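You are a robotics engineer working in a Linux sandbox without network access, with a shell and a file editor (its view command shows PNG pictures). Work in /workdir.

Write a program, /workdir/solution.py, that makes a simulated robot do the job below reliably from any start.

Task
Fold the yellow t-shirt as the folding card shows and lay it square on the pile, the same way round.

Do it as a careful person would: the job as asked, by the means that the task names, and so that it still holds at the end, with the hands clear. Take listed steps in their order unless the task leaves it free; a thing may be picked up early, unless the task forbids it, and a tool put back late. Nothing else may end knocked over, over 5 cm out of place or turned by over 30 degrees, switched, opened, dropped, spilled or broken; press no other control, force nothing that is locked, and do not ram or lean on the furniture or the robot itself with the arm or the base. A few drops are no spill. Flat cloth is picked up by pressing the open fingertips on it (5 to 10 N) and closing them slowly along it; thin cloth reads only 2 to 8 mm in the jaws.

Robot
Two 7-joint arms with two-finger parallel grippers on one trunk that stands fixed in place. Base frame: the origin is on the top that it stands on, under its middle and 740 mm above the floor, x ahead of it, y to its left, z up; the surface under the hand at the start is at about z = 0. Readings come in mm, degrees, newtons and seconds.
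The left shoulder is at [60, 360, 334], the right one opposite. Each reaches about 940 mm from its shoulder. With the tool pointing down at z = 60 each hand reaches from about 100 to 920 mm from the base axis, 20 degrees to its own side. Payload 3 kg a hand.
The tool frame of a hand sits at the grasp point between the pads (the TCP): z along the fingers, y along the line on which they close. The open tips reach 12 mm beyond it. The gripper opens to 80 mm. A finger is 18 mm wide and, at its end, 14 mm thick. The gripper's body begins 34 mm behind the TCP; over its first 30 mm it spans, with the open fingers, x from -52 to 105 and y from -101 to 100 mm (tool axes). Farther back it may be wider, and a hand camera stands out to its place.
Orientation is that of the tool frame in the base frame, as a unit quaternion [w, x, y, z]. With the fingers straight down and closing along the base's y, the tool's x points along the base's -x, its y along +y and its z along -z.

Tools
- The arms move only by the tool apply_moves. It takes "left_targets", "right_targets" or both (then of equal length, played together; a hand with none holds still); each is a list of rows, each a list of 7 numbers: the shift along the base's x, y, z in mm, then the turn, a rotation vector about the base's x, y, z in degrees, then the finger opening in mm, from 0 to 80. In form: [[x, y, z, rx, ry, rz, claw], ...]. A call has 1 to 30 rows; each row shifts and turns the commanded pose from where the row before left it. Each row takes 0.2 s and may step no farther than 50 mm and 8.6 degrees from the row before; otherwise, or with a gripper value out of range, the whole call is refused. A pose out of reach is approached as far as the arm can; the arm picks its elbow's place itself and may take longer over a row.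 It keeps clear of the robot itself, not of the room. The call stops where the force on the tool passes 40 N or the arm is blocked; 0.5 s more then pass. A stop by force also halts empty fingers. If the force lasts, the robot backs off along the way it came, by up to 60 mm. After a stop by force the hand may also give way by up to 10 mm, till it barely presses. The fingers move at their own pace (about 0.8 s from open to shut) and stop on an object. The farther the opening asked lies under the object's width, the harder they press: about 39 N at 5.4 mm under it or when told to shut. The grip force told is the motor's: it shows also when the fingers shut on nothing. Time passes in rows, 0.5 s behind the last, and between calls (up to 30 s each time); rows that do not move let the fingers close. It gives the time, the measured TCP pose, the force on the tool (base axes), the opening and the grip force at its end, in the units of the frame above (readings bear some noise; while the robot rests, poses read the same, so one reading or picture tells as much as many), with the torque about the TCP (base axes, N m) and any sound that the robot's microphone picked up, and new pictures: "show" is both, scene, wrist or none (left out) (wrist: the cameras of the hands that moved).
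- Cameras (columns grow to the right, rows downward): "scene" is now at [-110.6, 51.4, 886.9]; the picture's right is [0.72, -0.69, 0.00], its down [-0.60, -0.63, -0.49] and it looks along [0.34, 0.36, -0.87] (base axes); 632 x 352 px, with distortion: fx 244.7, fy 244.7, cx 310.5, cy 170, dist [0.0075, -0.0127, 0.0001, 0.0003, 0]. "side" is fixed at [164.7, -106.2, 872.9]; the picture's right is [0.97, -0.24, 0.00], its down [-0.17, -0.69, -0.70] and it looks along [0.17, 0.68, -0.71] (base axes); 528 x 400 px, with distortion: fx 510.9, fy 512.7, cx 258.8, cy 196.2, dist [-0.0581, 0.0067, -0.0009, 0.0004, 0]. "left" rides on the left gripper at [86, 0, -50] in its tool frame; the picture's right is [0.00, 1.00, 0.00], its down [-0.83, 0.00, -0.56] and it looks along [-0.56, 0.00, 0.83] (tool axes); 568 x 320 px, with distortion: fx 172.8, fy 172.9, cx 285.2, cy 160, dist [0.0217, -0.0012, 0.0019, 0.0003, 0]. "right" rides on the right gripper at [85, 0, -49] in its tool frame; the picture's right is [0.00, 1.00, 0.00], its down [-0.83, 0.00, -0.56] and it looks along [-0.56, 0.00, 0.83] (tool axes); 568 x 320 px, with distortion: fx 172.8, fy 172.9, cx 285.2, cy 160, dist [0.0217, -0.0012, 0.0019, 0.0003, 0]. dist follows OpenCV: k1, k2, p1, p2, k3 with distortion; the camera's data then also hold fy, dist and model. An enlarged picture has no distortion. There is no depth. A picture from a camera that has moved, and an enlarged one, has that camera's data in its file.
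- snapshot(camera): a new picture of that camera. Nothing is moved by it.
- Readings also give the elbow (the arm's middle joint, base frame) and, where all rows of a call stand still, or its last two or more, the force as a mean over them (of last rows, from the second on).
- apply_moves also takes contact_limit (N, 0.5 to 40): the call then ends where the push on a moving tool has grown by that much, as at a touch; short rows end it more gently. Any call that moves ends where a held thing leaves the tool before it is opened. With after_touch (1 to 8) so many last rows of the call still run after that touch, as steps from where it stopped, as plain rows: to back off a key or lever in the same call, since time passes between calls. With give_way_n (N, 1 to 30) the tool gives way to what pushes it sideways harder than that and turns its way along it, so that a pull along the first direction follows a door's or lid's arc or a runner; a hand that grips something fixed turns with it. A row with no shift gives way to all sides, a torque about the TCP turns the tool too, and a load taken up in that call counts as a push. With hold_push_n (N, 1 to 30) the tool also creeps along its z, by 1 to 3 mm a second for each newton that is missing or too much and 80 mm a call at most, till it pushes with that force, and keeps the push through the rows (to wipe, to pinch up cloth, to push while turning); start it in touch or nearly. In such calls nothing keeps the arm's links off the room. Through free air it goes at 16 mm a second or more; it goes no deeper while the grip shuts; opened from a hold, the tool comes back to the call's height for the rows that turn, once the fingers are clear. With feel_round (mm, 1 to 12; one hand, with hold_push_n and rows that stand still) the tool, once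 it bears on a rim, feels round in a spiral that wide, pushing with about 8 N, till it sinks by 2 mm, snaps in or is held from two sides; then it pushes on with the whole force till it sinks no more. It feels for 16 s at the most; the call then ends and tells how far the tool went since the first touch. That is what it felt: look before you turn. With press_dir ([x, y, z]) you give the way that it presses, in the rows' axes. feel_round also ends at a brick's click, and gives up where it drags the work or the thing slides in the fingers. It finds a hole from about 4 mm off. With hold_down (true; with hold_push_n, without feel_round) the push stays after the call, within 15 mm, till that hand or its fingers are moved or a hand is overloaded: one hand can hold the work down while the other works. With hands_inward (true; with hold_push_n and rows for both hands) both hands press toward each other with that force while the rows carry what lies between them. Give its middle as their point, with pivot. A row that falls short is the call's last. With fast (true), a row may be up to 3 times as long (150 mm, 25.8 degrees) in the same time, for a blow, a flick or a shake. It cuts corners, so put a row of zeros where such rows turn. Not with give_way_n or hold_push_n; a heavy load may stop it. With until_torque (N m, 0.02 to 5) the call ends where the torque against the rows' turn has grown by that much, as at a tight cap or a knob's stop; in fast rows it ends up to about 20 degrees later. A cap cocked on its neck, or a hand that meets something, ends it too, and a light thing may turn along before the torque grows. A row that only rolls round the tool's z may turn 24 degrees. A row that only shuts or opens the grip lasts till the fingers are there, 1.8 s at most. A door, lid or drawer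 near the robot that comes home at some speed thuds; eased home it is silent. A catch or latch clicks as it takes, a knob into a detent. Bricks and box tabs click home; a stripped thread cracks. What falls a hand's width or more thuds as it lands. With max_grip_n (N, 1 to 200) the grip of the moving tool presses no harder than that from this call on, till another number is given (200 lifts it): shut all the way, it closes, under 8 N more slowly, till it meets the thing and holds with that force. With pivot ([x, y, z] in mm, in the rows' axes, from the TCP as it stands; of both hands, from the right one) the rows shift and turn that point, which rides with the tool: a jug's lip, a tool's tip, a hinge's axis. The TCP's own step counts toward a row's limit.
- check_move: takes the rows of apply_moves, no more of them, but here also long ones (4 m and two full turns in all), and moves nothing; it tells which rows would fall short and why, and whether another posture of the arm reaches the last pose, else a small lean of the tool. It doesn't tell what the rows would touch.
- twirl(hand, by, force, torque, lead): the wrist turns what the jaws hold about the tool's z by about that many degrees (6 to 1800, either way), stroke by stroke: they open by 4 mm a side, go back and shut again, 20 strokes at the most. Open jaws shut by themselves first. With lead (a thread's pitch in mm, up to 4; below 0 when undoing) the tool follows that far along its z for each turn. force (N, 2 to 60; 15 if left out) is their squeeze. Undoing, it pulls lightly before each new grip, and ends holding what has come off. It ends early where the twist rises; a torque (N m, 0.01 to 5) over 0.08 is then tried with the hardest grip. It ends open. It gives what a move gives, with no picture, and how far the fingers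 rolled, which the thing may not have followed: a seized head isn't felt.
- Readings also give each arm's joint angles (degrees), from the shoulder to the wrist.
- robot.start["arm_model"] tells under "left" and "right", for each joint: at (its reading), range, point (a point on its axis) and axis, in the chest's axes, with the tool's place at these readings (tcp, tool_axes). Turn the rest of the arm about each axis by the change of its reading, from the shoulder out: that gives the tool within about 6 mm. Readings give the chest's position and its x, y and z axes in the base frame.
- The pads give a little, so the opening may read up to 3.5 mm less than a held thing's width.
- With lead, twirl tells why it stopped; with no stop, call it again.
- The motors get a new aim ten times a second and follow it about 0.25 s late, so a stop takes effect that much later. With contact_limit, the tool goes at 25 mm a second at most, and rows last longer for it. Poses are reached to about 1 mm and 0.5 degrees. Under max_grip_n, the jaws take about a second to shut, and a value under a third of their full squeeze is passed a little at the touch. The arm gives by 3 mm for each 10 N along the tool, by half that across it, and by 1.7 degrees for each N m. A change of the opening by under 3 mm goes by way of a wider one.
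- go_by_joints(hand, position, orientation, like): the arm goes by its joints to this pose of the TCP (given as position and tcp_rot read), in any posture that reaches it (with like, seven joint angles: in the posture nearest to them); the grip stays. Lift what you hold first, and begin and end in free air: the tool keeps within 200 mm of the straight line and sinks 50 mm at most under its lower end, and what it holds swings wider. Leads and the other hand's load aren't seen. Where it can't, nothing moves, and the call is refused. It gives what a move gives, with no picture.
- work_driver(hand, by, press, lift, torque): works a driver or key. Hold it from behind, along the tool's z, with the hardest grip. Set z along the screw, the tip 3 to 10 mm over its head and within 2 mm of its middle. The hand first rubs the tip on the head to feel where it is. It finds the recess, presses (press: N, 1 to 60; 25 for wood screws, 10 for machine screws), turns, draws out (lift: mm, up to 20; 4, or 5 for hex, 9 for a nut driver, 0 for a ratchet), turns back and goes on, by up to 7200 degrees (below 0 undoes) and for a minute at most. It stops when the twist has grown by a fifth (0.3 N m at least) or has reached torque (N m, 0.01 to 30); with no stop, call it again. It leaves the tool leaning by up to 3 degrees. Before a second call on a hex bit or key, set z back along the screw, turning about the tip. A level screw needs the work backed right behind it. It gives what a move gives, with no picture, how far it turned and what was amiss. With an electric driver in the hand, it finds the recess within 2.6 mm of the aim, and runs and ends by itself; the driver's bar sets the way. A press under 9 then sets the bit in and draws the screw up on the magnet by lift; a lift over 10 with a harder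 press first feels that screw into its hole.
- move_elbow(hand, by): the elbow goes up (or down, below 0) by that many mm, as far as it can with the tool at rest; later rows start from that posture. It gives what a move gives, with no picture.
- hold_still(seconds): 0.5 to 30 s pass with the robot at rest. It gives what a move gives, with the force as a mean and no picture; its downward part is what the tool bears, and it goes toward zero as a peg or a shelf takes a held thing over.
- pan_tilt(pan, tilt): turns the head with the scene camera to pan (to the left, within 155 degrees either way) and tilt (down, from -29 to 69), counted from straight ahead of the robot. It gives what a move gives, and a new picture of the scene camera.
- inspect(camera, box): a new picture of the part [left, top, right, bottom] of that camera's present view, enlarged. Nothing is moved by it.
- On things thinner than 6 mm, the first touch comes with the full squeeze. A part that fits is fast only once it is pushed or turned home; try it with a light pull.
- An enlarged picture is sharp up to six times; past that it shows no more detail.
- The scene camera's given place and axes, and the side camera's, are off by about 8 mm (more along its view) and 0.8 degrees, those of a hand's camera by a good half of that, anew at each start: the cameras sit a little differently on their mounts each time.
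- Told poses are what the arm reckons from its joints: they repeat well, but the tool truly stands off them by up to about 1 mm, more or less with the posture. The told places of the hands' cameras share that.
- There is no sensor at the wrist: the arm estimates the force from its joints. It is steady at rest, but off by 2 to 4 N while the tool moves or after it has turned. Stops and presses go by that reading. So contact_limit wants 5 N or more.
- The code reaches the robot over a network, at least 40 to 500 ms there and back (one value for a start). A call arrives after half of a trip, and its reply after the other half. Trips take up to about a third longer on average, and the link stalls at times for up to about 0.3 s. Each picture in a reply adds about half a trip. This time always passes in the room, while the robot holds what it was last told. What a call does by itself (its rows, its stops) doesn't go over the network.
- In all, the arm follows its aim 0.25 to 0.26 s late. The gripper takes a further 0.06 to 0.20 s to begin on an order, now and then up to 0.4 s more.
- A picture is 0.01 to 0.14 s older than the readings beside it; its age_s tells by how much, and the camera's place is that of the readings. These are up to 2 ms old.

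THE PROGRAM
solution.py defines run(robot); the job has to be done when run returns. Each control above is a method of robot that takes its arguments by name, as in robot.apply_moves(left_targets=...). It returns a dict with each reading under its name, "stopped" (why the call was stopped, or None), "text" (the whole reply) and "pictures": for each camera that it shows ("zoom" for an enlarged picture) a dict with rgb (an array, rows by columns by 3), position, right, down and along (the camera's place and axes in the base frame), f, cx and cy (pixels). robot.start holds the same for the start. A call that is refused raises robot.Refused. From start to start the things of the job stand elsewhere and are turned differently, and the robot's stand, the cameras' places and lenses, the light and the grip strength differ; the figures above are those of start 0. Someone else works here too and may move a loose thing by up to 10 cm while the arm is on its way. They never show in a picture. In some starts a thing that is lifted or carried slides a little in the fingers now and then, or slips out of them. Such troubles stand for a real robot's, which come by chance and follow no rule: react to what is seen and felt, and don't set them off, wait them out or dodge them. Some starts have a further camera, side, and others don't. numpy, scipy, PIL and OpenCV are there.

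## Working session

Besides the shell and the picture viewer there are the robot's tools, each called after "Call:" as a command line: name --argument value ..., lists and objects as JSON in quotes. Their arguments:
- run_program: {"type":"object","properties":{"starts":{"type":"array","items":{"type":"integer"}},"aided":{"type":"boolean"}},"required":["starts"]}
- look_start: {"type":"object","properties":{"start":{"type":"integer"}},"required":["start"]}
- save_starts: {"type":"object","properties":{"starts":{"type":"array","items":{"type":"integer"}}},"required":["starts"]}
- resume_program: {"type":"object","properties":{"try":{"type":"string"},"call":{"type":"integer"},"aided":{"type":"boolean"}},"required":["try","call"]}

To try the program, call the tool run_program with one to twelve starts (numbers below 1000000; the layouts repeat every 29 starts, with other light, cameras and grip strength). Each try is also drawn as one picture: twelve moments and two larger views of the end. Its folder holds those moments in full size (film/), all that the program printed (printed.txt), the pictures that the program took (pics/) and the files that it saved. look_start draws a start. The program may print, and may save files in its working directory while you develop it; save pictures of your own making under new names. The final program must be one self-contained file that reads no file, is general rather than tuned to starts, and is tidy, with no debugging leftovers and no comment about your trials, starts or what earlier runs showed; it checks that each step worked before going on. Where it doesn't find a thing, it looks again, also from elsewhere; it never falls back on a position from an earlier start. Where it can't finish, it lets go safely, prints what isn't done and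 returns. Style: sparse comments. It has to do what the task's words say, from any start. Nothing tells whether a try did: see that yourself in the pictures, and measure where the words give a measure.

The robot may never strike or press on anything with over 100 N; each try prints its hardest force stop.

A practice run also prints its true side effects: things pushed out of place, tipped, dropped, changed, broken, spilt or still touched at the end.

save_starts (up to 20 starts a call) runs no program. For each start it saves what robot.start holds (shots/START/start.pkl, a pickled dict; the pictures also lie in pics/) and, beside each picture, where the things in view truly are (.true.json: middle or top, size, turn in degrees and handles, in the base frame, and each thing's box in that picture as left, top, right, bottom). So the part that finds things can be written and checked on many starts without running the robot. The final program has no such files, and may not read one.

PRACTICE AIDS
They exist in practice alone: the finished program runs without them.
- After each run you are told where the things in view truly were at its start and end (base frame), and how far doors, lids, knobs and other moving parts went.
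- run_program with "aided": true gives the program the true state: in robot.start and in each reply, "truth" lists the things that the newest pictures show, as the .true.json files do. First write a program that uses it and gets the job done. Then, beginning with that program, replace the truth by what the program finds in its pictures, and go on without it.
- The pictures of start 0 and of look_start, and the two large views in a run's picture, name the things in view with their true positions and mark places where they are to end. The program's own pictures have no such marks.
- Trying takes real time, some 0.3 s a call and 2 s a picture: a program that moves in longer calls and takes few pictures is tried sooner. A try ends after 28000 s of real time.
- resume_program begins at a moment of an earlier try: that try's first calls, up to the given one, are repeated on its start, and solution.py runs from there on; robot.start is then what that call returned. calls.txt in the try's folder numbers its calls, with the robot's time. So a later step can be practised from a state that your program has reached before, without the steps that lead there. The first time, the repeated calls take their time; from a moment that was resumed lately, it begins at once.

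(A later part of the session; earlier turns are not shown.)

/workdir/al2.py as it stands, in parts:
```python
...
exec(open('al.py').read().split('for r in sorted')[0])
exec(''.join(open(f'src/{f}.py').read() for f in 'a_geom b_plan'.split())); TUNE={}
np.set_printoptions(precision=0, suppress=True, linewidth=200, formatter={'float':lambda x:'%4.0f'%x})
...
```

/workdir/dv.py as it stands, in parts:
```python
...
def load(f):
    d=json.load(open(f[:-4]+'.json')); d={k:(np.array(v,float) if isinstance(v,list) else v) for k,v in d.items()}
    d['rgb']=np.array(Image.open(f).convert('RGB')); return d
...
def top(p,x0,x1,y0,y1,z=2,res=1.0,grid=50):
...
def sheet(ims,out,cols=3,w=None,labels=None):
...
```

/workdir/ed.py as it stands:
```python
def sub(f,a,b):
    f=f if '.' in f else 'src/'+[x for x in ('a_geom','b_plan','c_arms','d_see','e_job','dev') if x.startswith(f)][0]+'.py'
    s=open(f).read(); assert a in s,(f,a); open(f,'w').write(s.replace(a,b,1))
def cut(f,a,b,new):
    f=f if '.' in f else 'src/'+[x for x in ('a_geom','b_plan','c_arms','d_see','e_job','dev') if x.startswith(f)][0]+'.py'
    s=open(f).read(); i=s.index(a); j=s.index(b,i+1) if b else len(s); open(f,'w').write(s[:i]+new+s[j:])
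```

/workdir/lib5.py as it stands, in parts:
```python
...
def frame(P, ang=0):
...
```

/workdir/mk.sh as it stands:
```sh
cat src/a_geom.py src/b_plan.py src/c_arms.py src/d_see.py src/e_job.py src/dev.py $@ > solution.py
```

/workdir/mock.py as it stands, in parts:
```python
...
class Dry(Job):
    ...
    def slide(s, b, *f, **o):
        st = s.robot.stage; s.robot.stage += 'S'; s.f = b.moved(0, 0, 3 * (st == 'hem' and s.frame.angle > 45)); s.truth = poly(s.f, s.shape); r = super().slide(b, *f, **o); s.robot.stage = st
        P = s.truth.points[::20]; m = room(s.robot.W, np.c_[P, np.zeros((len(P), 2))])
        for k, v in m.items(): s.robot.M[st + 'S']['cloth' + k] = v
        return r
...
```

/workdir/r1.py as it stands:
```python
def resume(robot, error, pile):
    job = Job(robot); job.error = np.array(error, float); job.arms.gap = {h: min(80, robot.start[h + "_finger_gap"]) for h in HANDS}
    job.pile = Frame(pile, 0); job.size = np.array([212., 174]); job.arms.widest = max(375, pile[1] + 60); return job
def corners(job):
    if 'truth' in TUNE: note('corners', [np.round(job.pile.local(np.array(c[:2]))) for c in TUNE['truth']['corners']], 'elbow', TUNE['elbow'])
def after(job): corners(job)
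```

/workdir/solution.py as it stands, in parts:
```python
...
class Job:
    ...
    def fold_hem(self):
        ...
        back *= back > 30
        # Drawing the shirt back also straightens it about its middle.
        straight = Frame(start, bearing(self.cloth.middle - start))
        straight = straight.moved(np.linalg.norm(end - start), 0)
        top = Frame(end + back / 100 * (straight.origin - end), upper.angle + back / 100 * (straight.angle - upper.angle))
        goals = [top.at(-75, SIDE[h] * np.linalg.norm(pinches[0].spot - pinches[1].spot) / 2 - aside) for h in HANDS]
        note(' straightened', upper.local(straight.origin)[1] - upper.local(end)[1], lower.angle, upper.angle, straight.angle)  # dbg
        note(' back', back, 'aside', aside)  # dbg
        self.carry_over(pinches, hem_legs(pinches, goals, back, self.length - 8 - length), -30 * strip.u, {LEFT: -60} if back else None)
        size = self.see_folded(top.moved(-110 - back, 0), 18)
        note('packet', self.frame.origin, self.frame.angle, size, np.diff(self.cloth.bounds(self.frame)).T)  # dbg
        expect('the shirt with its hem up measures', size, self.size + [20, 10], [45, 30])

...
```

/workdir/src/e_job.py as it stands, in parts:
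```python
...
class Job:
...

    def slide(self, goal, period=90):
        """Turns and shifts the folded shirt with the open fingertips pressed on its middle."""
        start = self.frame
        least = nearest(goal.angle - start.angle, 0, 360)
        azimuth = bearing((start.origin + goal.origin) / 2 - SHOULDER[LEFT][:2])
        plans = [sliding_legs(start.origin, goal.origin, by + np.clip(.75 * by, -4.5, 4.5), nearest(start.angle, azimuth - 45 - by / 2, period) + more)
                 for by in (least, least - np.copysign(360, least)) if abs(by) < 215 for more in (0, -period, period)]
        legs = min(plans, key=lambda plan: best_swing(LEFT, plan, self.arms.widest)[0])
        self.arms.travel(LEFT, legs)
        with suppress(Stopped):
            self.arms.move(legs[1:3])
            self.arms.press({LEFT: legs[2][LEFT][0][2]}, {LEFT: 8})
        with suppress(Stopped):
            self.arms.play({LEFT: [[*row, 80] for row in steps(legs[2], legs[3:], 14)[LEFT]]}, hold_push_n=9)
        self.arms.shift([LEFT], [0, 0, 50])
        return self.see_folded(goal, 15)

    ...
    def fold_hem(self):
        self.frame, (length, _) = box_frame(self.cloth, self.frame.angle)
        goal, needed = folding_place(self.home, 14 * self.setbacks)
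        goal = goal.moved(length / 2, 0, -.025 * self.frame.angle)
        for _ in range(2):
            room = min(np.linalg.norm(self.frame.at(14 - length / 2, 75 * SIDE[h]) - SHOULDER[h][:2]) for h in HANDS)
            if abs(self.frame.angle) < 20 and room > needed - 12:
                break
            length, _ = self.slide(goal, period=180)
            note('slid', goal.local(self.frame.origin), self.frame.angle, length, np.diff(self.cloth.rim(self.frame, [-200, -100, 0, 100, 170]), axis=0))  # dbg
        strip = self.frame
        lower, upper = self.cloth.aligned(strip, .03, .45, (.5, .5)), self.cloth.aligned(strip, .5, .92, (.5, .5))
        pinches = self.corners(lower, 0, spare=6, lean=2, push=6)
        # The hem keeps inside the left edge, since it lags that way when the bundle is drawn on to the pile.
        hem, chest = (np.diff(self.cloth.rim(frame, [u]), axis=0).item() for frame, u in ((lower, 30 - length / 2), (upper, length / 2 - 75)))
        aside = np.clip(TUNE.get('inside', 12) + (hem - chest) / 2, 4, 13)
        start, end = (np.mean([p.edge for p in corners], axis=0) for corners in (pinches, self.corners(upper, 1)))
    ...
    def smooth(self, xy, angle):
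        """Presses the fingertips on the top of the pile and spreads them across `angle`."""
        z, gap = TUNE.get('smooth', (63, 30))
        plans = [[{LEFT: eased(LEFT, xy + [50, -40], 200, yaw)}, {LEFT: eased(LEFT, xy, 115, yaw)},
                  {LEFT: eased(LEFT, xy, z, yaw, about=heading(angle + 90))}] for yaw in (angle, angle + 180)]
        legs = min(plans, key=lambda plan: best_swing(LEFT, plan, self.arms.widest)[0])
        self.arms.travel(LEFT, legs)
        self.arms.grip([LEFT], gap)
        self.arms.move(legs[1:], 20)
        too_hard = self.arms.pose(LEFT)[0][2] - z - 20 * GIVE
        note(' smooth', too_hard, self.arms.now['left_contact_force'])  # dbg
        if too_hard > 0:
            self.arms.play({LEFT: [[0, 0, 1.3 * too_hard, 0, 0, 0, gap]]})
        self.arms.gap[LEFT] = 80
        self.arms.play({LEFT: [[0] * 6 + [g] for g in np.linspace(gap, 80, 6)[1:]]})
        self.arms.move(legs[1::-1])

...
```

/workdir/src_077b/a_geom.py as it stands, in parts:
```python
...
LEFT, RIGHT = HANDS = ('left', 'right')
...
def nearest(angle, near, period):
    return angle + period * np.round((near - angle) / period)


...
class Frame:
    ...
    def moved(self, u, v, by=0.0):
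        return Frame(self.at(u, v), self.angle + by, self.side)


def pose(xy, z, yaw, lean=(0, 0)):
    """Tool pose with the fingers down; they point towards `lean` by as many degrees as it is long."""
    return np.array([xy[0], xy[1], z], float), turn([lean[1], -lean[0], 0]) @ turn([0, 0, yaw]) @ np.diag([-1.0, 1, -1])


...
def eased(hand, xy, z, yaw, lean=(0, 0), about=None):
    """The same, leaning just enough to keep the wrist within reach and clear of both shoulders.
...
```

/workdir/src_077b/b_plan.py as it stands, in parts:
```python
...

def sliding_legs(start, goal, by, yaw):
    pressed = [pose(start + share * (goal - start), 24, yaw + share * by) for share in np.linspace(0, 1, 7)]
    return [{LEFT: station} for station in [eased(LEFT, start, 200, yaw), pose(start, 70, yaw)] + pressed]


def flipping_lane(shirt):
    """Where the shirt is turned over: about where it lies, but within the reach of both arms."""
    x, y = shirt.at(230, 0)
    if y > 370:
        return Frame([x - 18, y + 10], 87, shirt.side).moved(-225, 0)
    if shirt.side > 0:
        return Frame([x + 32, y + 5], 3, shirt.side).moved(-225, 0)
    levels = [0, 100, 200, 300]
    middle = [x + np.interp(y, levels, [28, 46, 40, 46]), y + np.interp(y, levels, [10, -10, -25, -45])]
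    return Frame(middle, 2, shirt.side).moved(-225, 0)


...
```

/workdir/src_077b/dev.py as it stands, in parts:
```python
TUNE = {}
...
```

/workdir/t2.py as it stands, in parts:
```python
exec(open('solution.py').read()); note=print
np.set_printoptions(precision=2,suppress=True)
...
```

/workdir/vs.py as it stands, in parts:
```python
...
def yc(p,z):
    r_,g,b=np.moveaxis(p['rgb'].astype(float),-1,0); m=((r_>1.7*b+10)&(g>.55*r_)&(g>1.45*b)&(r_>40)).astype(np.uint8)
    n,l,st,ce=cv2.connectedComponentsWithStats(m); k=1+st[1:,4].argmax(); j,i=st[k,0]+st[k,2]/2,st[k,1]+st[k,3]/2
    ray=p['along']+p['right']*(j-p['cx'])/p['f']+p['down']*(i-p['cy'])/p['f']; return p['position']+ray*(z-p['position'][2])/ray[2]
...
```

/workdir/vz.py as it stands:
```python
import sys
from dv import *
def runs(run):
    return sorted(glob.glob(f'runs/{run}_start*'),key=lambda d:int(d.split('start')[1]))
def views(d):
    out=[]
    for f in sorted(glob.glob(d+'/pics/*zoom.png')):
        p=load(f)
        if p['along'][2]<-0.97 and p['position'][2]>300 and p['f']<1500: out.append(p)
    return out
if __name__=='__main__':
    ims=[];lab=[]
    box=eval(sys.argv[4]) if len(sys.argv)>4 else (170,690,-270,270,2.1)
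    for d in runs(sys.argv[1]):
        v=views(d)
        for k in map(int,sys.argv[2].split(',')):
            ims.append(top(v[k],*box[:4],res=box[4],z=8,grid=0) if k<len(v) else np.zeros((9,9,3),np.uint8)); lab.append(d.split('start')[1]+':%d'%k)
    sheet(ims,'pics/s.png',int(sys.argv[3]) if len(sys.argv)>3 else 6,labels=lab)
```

View /workdir/pics/s.png

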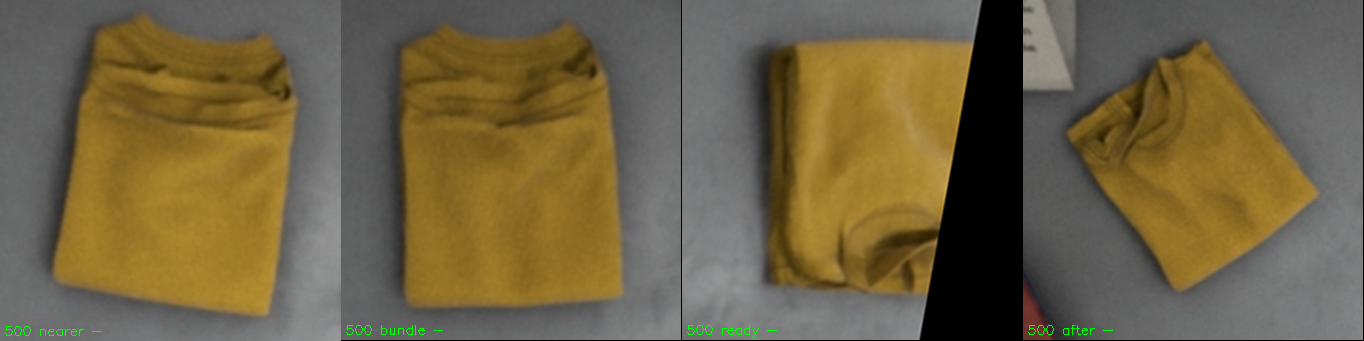

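```bash
cd /workdir && grep -n -B2 -A1 '!!' runs/077_start475/log.txt | cut -c1-400; grep -h '!!' runs/061_*/log.txt runs/058_*/log.txt | grep -i 'force' | cut -c1-300; ls runs/078_start500/film; python - <<'E'
from PIL import Image
import glob
fs=sorted(glob.glob('runs/078_start500/pics/*zoom.png')); print(fs)
E
```

```text
6-pile [345 392] -3.5 [213 176]
7-spread [204 -17.2] 3.9 440 246 166 384 161145
8:!! [stopped in row 2 (right hand): the force on the tool passed its limit at 40 N (the readings are from after the stop); the commanded pose is now the measured one] [[587 -176 14.8] [45 64 0.9 64 -0.5 55 99]] [[245 -163 14.4] [28 20 31 168 59 -11.7 -4.5]]
9- shut [2.7 2.5]
!! [stopped in row 23 (left hand): the force on the tool passed its limit at 43 N (the readings are from after the stop); the commanded pose is now the measured one] [[451 581 24] [-136 -57 117 137 83 50 -211]] [[400 -430 400] [-10.9 -39 -0.5 144 -0.6 74 -11.2]]
!! [stopped in row 3 (left hand): the force on the tool passed its limit at 40 N (the readings are from after the stop); the commanded pose is now the measured one] [[470 320 19.2] [-15.2 23 19.0 152 12.6 2.1 10.0]] [[400 -430 400] [-11.2 -39 -0.5 144 -0.1 74 -11.7]]
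!! [stopped in row 3 (left hand): the force on the tool passed its limit at 40 N (the readings are from after the stop); the commanded pose is now the measured one] [[412 426 18.9] [-35 21 26 160 31 -1.4 -12.9]] [[400 -430 400] [-11.0 -39 -0.5 144 -0.3 74 -11.3]]
!! [stopped in row 4 (left hand): the force on the tool passed its limit at 40 N (the readings are from after the stop); the commanded pose is now the measured one] [[365 423 17.1] [-12.5 16.7 0.7 168 0.3 -4.2 73]] [[400 -430 400] [-11.6 -39 0.0 144 0.0 74 -11.6]]
00_0s.png
01_16s.png
02_36s.png
03_62s.png
04_85s.png
05_102s.png
06_115s.png
07_142s.png
08_170s.png
09_201s.png
10_243s.png
11_279s.png
['runs/078_start500/pics/092_zoom.png', 'runs/078_start500/pics/106_zoom.png', 'runs/078_start500/pics/126_zoom.png', 'runs/078_start500/pics/128_zoom.png', 'runs/078_start500/pics/141_zoom.png', 'runs/078_start500/pics/161_zoom.png']
```

```bash
cd /workdir && python - <<'E'
from ed import *
cut('e', "        too_hard = ", "        self.arms.gap[LEFT] = 80", "")
E
cat > vq.py <<'E'
import sys
from vz import *
exec(open('vs.py').read().split("Z=dict")[0].split('from vz import *')[1])
ims=[];lab=[];px=int(sys.argv[2])
for a in sys.argv[3:]:
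    run,k,z=a.split(':'); d=glob.glob(f'runs/{run}*')[0]; p=load(sorted(glob.glob(d+'/pics/*zoom.png'))[int(k)]); c=yc(p,float(z)); hf=150
    ims.append(top(p,c[0]-hf,c[0]+hf,c[1]-hf,c[1]+hf,res=2*hf/px,z=float(z),grid=0)); lab.append(a)
sheet(ims,'pics/s.png',int(sys.argv[1]),labels=lab)
E
python vq.py 4 380 078:1:18 078:2:18 078:4:18 078:5:58; python - <<'E'
from PIL import Image
a=Image.open('pics/s.png'); import subprocess
subprocess.run('python vs.py 077 500 strip,slid 2 380 full',shell=True); b=Image.open('pics/s.png')
subprocess.run('python vs.py 071 471,464 slid 2 380 full',shell=True); c=Image.open('pics/s.png')
s=Image.new('RGB',(1520,760)); s.paste(a,(0,0)); s.paste(b,(0,380)); s.paste(c,(760,380)); s.save('pics/s.png')
E
```

```text
Traceback (most recent call last):
  File "<stdin>", line 5, in <module>
OSError: broken data stream when reading image file
```

View /workdir/pics/s.png

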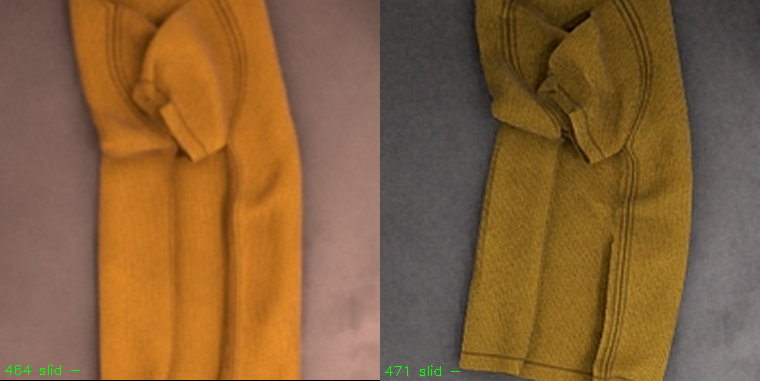

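```bash
cd /workdir && python vq.py 4 380 078:0:18 078:1:18 078:3:18 078:5:58
```

```text
(no output)
```

View /workdir/pics/s.png

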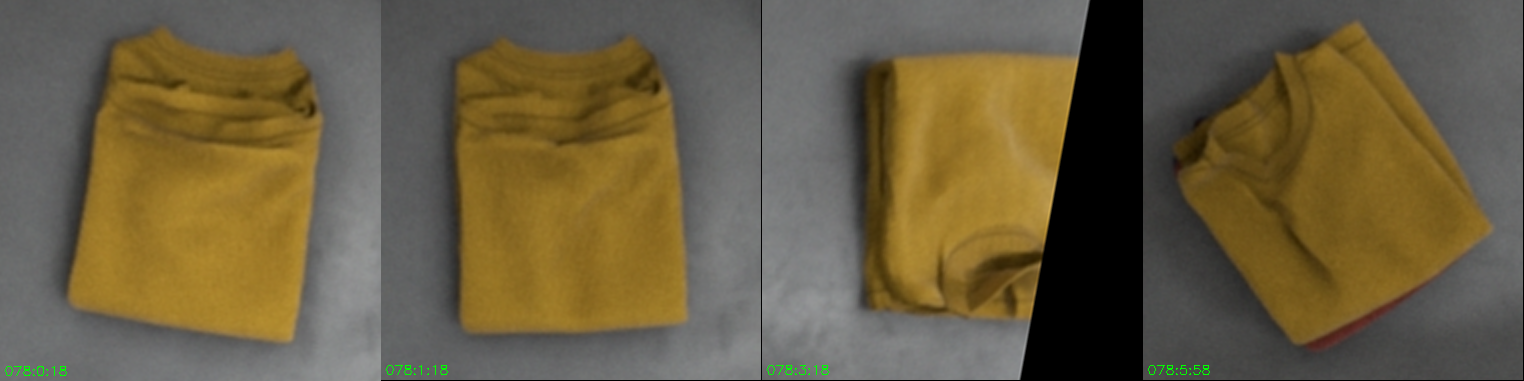

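```bash
cd /workdir && python - <<'E'
from ed import *
cut('b', "def sliding_legs", "def flipping_lane", '''def sliding_legs(start, goal, by, yaw, bend):
    """The cloth lags the hand by a few degrees. A long piece also bends, which turning too far and back undoes."""
    lag = np.clip(.75 * by, -4.5, 4.5)
    pressed = [pose(start + share * (goal - start), 24, yaw + share * (by + lag + bend * by)) for share in np.linspace(0, 1, 7)]
    pressed += [pose(goal, 24, yaw + by - lag)] * (abs(bend * by) > 5)
    return [{LEFT: station} for station in [eased(LEFT, start, 200, yaw), pose(start, 70, yaw)] + pressed]


''')
sub('e', "def slide(self, goal, period=90):", "def slide(self, goal, period=90, bend=0):")
sub('e', "by + np.clip(.75 * by, -4.5, 4.5), nearest(start.angle, azimuth - 45 - by / 2, period) + more)", "by, nearest(start.angle, azimuth - 45 - by / 2, period) + more, bend)")
sub('e', "self.slide(goal, period=180)", "self.slide(goal, period=180, bend=TUNE.get('bend', .2))")
sub('e', "goal = goal.moved(length / 2, 0, -.025 * self.frame.angle)", "goal = goal.moved(length / 2, 0)")
E
sh mk.sh r1.py; (echo 7 0 | xargs -n1 -P2 python mock.py);  python rb.py j1.py '077_start500 strip job.length=440; job.frame=Frame([0,0],a); job.cloth=patch(job.picture,job.error,yellow,10); job.fold_hem(); job.turn_over(); job.stack()'
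```

```text
077_start500 call 41 97.9Traceback (most recent call last):
  File "/workdir/mock.py", line 82, in <module>
    r = Mock(n); j = Dry(r); j.survey(); j.flip(); j.fold_side(); j.fold_hem(); j.turn_over(); j.stack()
                                                                  ~~~~~~~~~~^^
  File "/workdir/mock.py", line 77, in fold_hem
    def fold_hem(s): s.robot.stage = 'hem'; super().fold_hem()
                                            ~~~~~~~~~~~~~~~~^^
  File "<string>", line 154, in fold_hem
  File "/workdir/mock.py", line 68, in slide
    st = s.robot.stage; s.robot.stage += 'S'; s.f = b.moved(0, 0, 3 * (st == 'hem' and s.frame.angle > 45)); s.truth = poly(s.f, s.shape); r = super().slide(b, *f, **o); s.robot.stage = st
                                                                                                                                               ~~~~~~~~~~~~~^^^^^^^^^^^^
  File "<string>", line 74, in slide
  File "<string>", line 103, in sliding_legs
TypeError: can't multiply sequence by non-int of type 'numpy.bool'
Traceback (most recent call last):
  File "/workdir/mock.py", line 82, in <module>
    r = Mock(n); j = Dry(r); j.survey(); j.flip(); j.fold_side(); j.fold_hem(); j.turn_over(); j.stack()
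                                                                  ~~~~~~~~~~^^
  File "/workdir/mock.py", line 77, in fold_hem
    def fold_hem(s): s.robot.stage = 'hem'; super().fold_hem()
                                            ~~~~~~~~~~~~~~~~^^
  File "<string>", line 154, in fold_hem
  File "/workdir/mock.py", line 68, in slide
    st = s.robot.stage; s.robot.stage += 'S'; s.f = b.moved(0, 0, 3 * (st == 'hem' and s.frame.angle > 45)); s.truth = poly(s.f, s.shape); r = super().slide(b, *f, **o); s.robot.stage = st
                                                                                                                                               ~~~~~~~~~~~~~^^^^^^^^^^^^
  File "<string>", line 74, in slide
  File "<string>", line 103, in sliding_legs
TypeError: can't multiply sequence by non-int of type 'numpy.bool'
```

```bash
cd /workdir && python - <<'E'
from ed import *
sub('b', "    pressed += [pose(goal, 24, yaw + by - lag)] * (abs(bend * by) > 5)\n", "    if abs(bend * by) > 5:\n        pressed.append(pose(goal, 24, yaw + by - lag))\n")
E
sh mk.sh r1.py; (echo 7 0 | xargs -n1 -P2 python mock.py);  python rb.py j1.py '077_start500 strip job.length=440; job.frame=Frame([0,0],a); job.cloth=patch(job.picture,job.error,yellow,10); job.fold_hem(); job.turn_over(); job.stack()'
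```

```text
7 [-50. 450.] a 132 back 100 {'turnr': 11, 'stackl': 9} flip rfan=11 | side rjointJ=-36 rleaf=8 rjoint=-36 | hemS clothfront=2 | hem arms=-8 rleaf=4 rbase=13 | turn rleaf=8
0 [  0. 450.] a 132 back 100 {'turnr': 11, 'stackl': 9} side rjointJ=-9 rjoint=-9 | hem rleaf=11 lreach=-11 | turn arms=13
077_start500 call 41 97.9
```

Call:
resume_program --try "077_start500" --call 41

```text
start 500: the program ran to its end; ended at 285 s after 85 calls; force stops 0; side effects: none; picture: runs/080_start500/film.png
truly, at the start (base frame, mm): yellow t-shirt middle [402.0, 425.0, 2.0], its own corners (two of the hem, then the upper outer ends) [[161.0, 578.0, 2.0], [181.0, 245.0, 2.0], [532.0, 180.0, 3.0], [502.0, 684.0, 3.0]], the middle of its top edge [605.0, 437.0, 2.0], 100% lying open; leaflet middle [639.0, -50.0, 133.0], turned -90.0 degrees; black thumb nut middle [386.0, -46.0, 70.0], turned -90.0 degrees; small wire guard middle [300.0, 40.0, 77.0], turned -90.0 degrees; folded red t-shirt middle [274.0, 839.0, 31.0], turned -56.0 degrees; scrap tray middle [422.0, -200.0, 13.0], turned -90.0 degrees; cracked propeller middle [300.0, 40.0, 40.0], turned -70.0 degrees; exhaust fan middle [300.0, 40.0, 37.0], turned -90.0 degrees
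truly, at the end (base frame, mm): yellow t-shirt middle [268.0, 837.0, 54.0], its own corners (two of the hem, then the upper outer ends) [[339.0, 912.0, 60.0], [366.0, 876.0, 51.0], [280.0, 868.0, 66.0], [290.0, 812.0, 50.0]], the middle of its top edge [347.0, 896.0, 59.0], 26% lying open; folded red t-shirt middle [274.0, 839.0, 31.0], turned -56.0 degrees; folded blue t-shirt middle [279.0, 844.0, 10.0], turned -59.0 degrees; worm shaft middle [340.0, -641.0, 19.0], turned -90.0 degrees
```

```bash
cd /workdir; for d in runs/080*; do echo "== $d"; grep -v '^look\|probe' $d/log.txt | cut -c1-250; done; sed -i 's/hf=150/hf=150 if float(z)>16 else 230/' vq.py; python vq.py 5 310 080:1:15 080:2:18 080:-4:18 080:-2:18 080:-1:58
```

```text
== runs/080_start500
slid [-10.7 4.7] -6.2 404 [[124 183 179 174 175]]
 straightened -21 -9.9 1.1 -7.7
 back 100 aside 13.0
 shut [4.7 3.9]
packet [482 371] -9.3 [227 175] [[227 180]]
nearer [475 360] 3.0 231
 shut [8.6 8.2]
bundle [328 347] 186 [201 171] [[201 177]]
pile [270 838] 35 [213 175]
ready [0.2 0.7] 2.2 [205 174] [[205 176]] alpha 97
 shut [9.8]
after [3.7 -1.2] -2.3 [212 178] [[-102 108] [-94 91]]
```

View /workdir/pics/s.png

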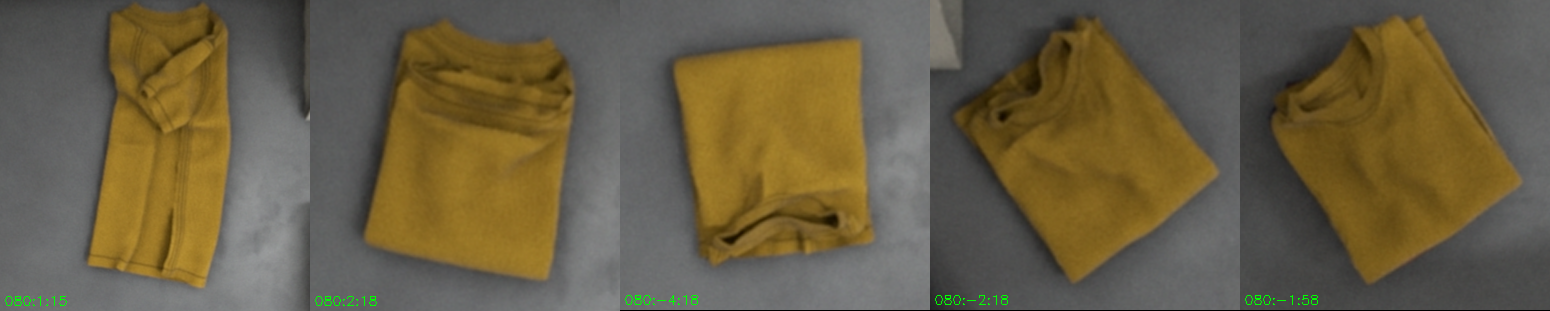

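```bash
cd /workdir && python - <<'E'
from ed import *
sub('e', "self.length - 8 - length)", ".7 * (self.length - 12 - length))")
E
cat > fin.py <<'E'
import re,sys
s=''.join(open(f'src/{f}.py').read() for f in 'a_geom b_plan c_arms d_see e_job'.split())
s=''.join(l for l in s.splitlines(True) if not l.rstrip().endswith('# dbg'))
s=re.sub(r"TUNE\.get\('\w+', ((?:\([^()]*\))|[^()]+)\)",r'\1',s)
assert not re.search(r'\b(TUNE|note|spy|dbg)\b',s)
open(sys.argv[1] if len(sys.argv)>1 else 'solution.py','w').write(s)
E
python fin.py final.py; awk 'length>120{print FILENAME":"FNR": "length": "$0}' final.py; python -m pyflakes final.py; wc final.py
```

```text
final.py:116: 124:         n = max(int(np.ceil(max(np.linalg.norm(m[:3]) / length, np.linalg.norm(m[3:]) / angle, 1))) for m in moves.values())
final.py:164: 133:     legs = [{hand: leg[hand]} for leg in legs] + [{hand: eased(hand, place[:2], max(place[2], 200), yaw_of(axes))}] * (len(legs) > 1)
final.py:173: 140:                   12 * (3 - np.minimum(track - LOWEST, HIGHEST - track)), 2 * np.minimum(np.abs(track[:, 2]) - 45, 4 * (track[:, 3] - 160)))
final.py:242: 123:             legs[-1][p.hand] = eased(p.hand, p.spot + s * way, z, p.yaw, -unit(way) * lean * np.clip((s - .15) / .6, 0, 1))
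final.py:261: 142:     rising = [(back, 40, 0), ((back - slack) / 2, 65, 0), (16 - slack, 110, 0), (70 - slack, 122, 2)] if back else [(12, 55, 0), (70, 115, 2)]
final.py:262: 125:     arch = [(.47 * far, .5 * far, 5), (far - 100, 125, 9), (far - 50, 88, 13), (far, 50, 15), (far + 30 + 15 * room, 45, 15)]
final.py:270: 140:     return arch_legs(pinches, [way] * 2, [(0, 60, 0), (0, 130, 0), (5, hanging + 20, 0), (55, hanging + 5, 3), (.55 * far, .8 * hanging, 8),
final.py:277: 128:     pressed = [pose(start + share * (goal - start), 24, yaw + share * (by + lag + bend * by)) for share in np.linspace(0, 1, 7)]
final.py:310: 124:     """The direction in which the bundle is drawn on to the pile: from the front right, but clear of the left arm's base."""
final.py:312: 126:         if np.linalg.norm(pile.origin + 85 * heading(angle) - SHOULDER[LEFT][:2]) > 225 or pile.origin[1] > SHOULDER[LEFT][1]:
final.py:360: 134:         return np.array(self.now[hand + '_position'], float), Rotation.from_quat(np.roll(self.now[hand + '_tcp_rot'], -1)).as_matrix()
final.py:372: 121:             targets = {h + '_targets': [[float(x) for x in row] for row in r[first:first + 30]] for h, r in rows.items()}
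final.py:428: 124:         for move in (lambda: self.grip(HANDS, 80, 4), lambda: self.shift(HANDS, [0, 0, 50]), lambda: self.rise(HANDS, 260)):
final.py:490: 156:                     self.play({p.hand: [[*(-p.out * gap / 2 / n), 0, 0, 0, 0, gap * left / n] for left in range(n)[::-1]] + [[0] * 7, [0, 0, 8, 0, 0, 0, 0]]
final.py:537: 135:     mask = cv2.morphologyEx(cv2.morphologyEx(mask.astype(np.uint8), cv2.MORPH_OPEN, np.ones((3, 3))), cv2.MORPH_CLOSE, np.ones((3, 3)))
final.py:538: 146:     outline = max(cv2.findContours(mask, cv2.RETR_EXTERNAL, cv2.CHAIN_APPROX_NONE)[0], key=cv2.contourArea, default=np.zeros((1, 1, 2), np.int32))
final.py:546: 136:     inside = gaussian_filter(cv2.distanceTransform(masks[0], cv2.DIST_L2, 5) - cv2.distanceTransform(1 - masks[0], cv2.DIST_L2, 5), 1.5)
final.py:551: 151:         return np.r_[map_coordinates(inside, Camera(pictures[0], x * usual).pixels(points).T[::-1], order=1, output=float, mode='nearest') - .6, 2 * x]
final.py:559: 125:     pixels = np.clip(Camera(picture, error).pixels(np.stack([xs, ys, np.full_like(xs, z)], -1)), -9, 9999).astype(np.float32)
final.py:560: 121:     mask = largest(colour(*[cv2.remap(channel, pixels, None, cv2.INTER_LINEAR) for channel in channels(picture)]))[1] > 0
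final.py:593: 126:         return min(frames, key=lambda f: np.prod(np.diff(np.percentile(f.local(sample.points), [1.5, 98.5], axis=1), axis=0)))
final.py:600: 123:             slope = np.median([(line[j] - line[i]) / (places[j] - places[i]) for i in range(14) for j in range(i + 4, 14)])
final.py:610: 128:     frame = max((Frame(cloth.middle, angle, 1 if cloth.middle[1] < -50 else -1) for angle in range(-40, 41, 2)), key=hem_length)
final.py:657: 122:             pictures = [self.robot.snapshot(camera=camera)['pictures'][camera] for camera in self.robot.start['pictures']]
final.py:710: 126:         plans = [sliding_legs(start.origin, goal.origin, by, nearest(start.angle, azimuth - 45 - by / 2, period) + more, bend)
final.py:728: 124:         return [Pinch(h, frame.at(u, v), way, frame.angle - 90 * SIDE[h], **manner) for h, u, v in zip(HANDS, rims, places)]
final.py:759: 134:         expect('the shirt with one side in measures', self.cloth.bounds(self.frame)[:, 1], [self.length, span + self.size[1] / 2], 45)
final.py:792: 142:         hem, chest = (np.diff(self.cloth.rim(frame, [u]), axis=0).item() for frame, u in ((lower, 30 - length / 2), (upper, length / 2 - 75)))
final.py:795: 130:         back = min(100, max(strip.at(length / 2, 0)[0] - self.home[0] - 255, 2 * beyond_reach(end - 75 * upper.u - 85 * upper.v)))
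final.py:800: 122:         top = Frame(end + back / 100 * (straight.origin - end), upper.angle + back / 100 * (straight.angle - upper.angle))
final.py:802: 144:         self.carry_over(pinches, hem_legs(pinches, goals, back, .7 * (self.length - 12 - length)), -30 * strip.u, {LEFT: -60} if back else None)
final.py:825: 130:             if abs(nearest(self.frame.angle - ready.angle, 0, 360)) < 5 and np.linalg.norm(self.frame.origin - ready.origin) < 30:
  879  5597 43852 final.py
python3.13: No module named pyflakes
```

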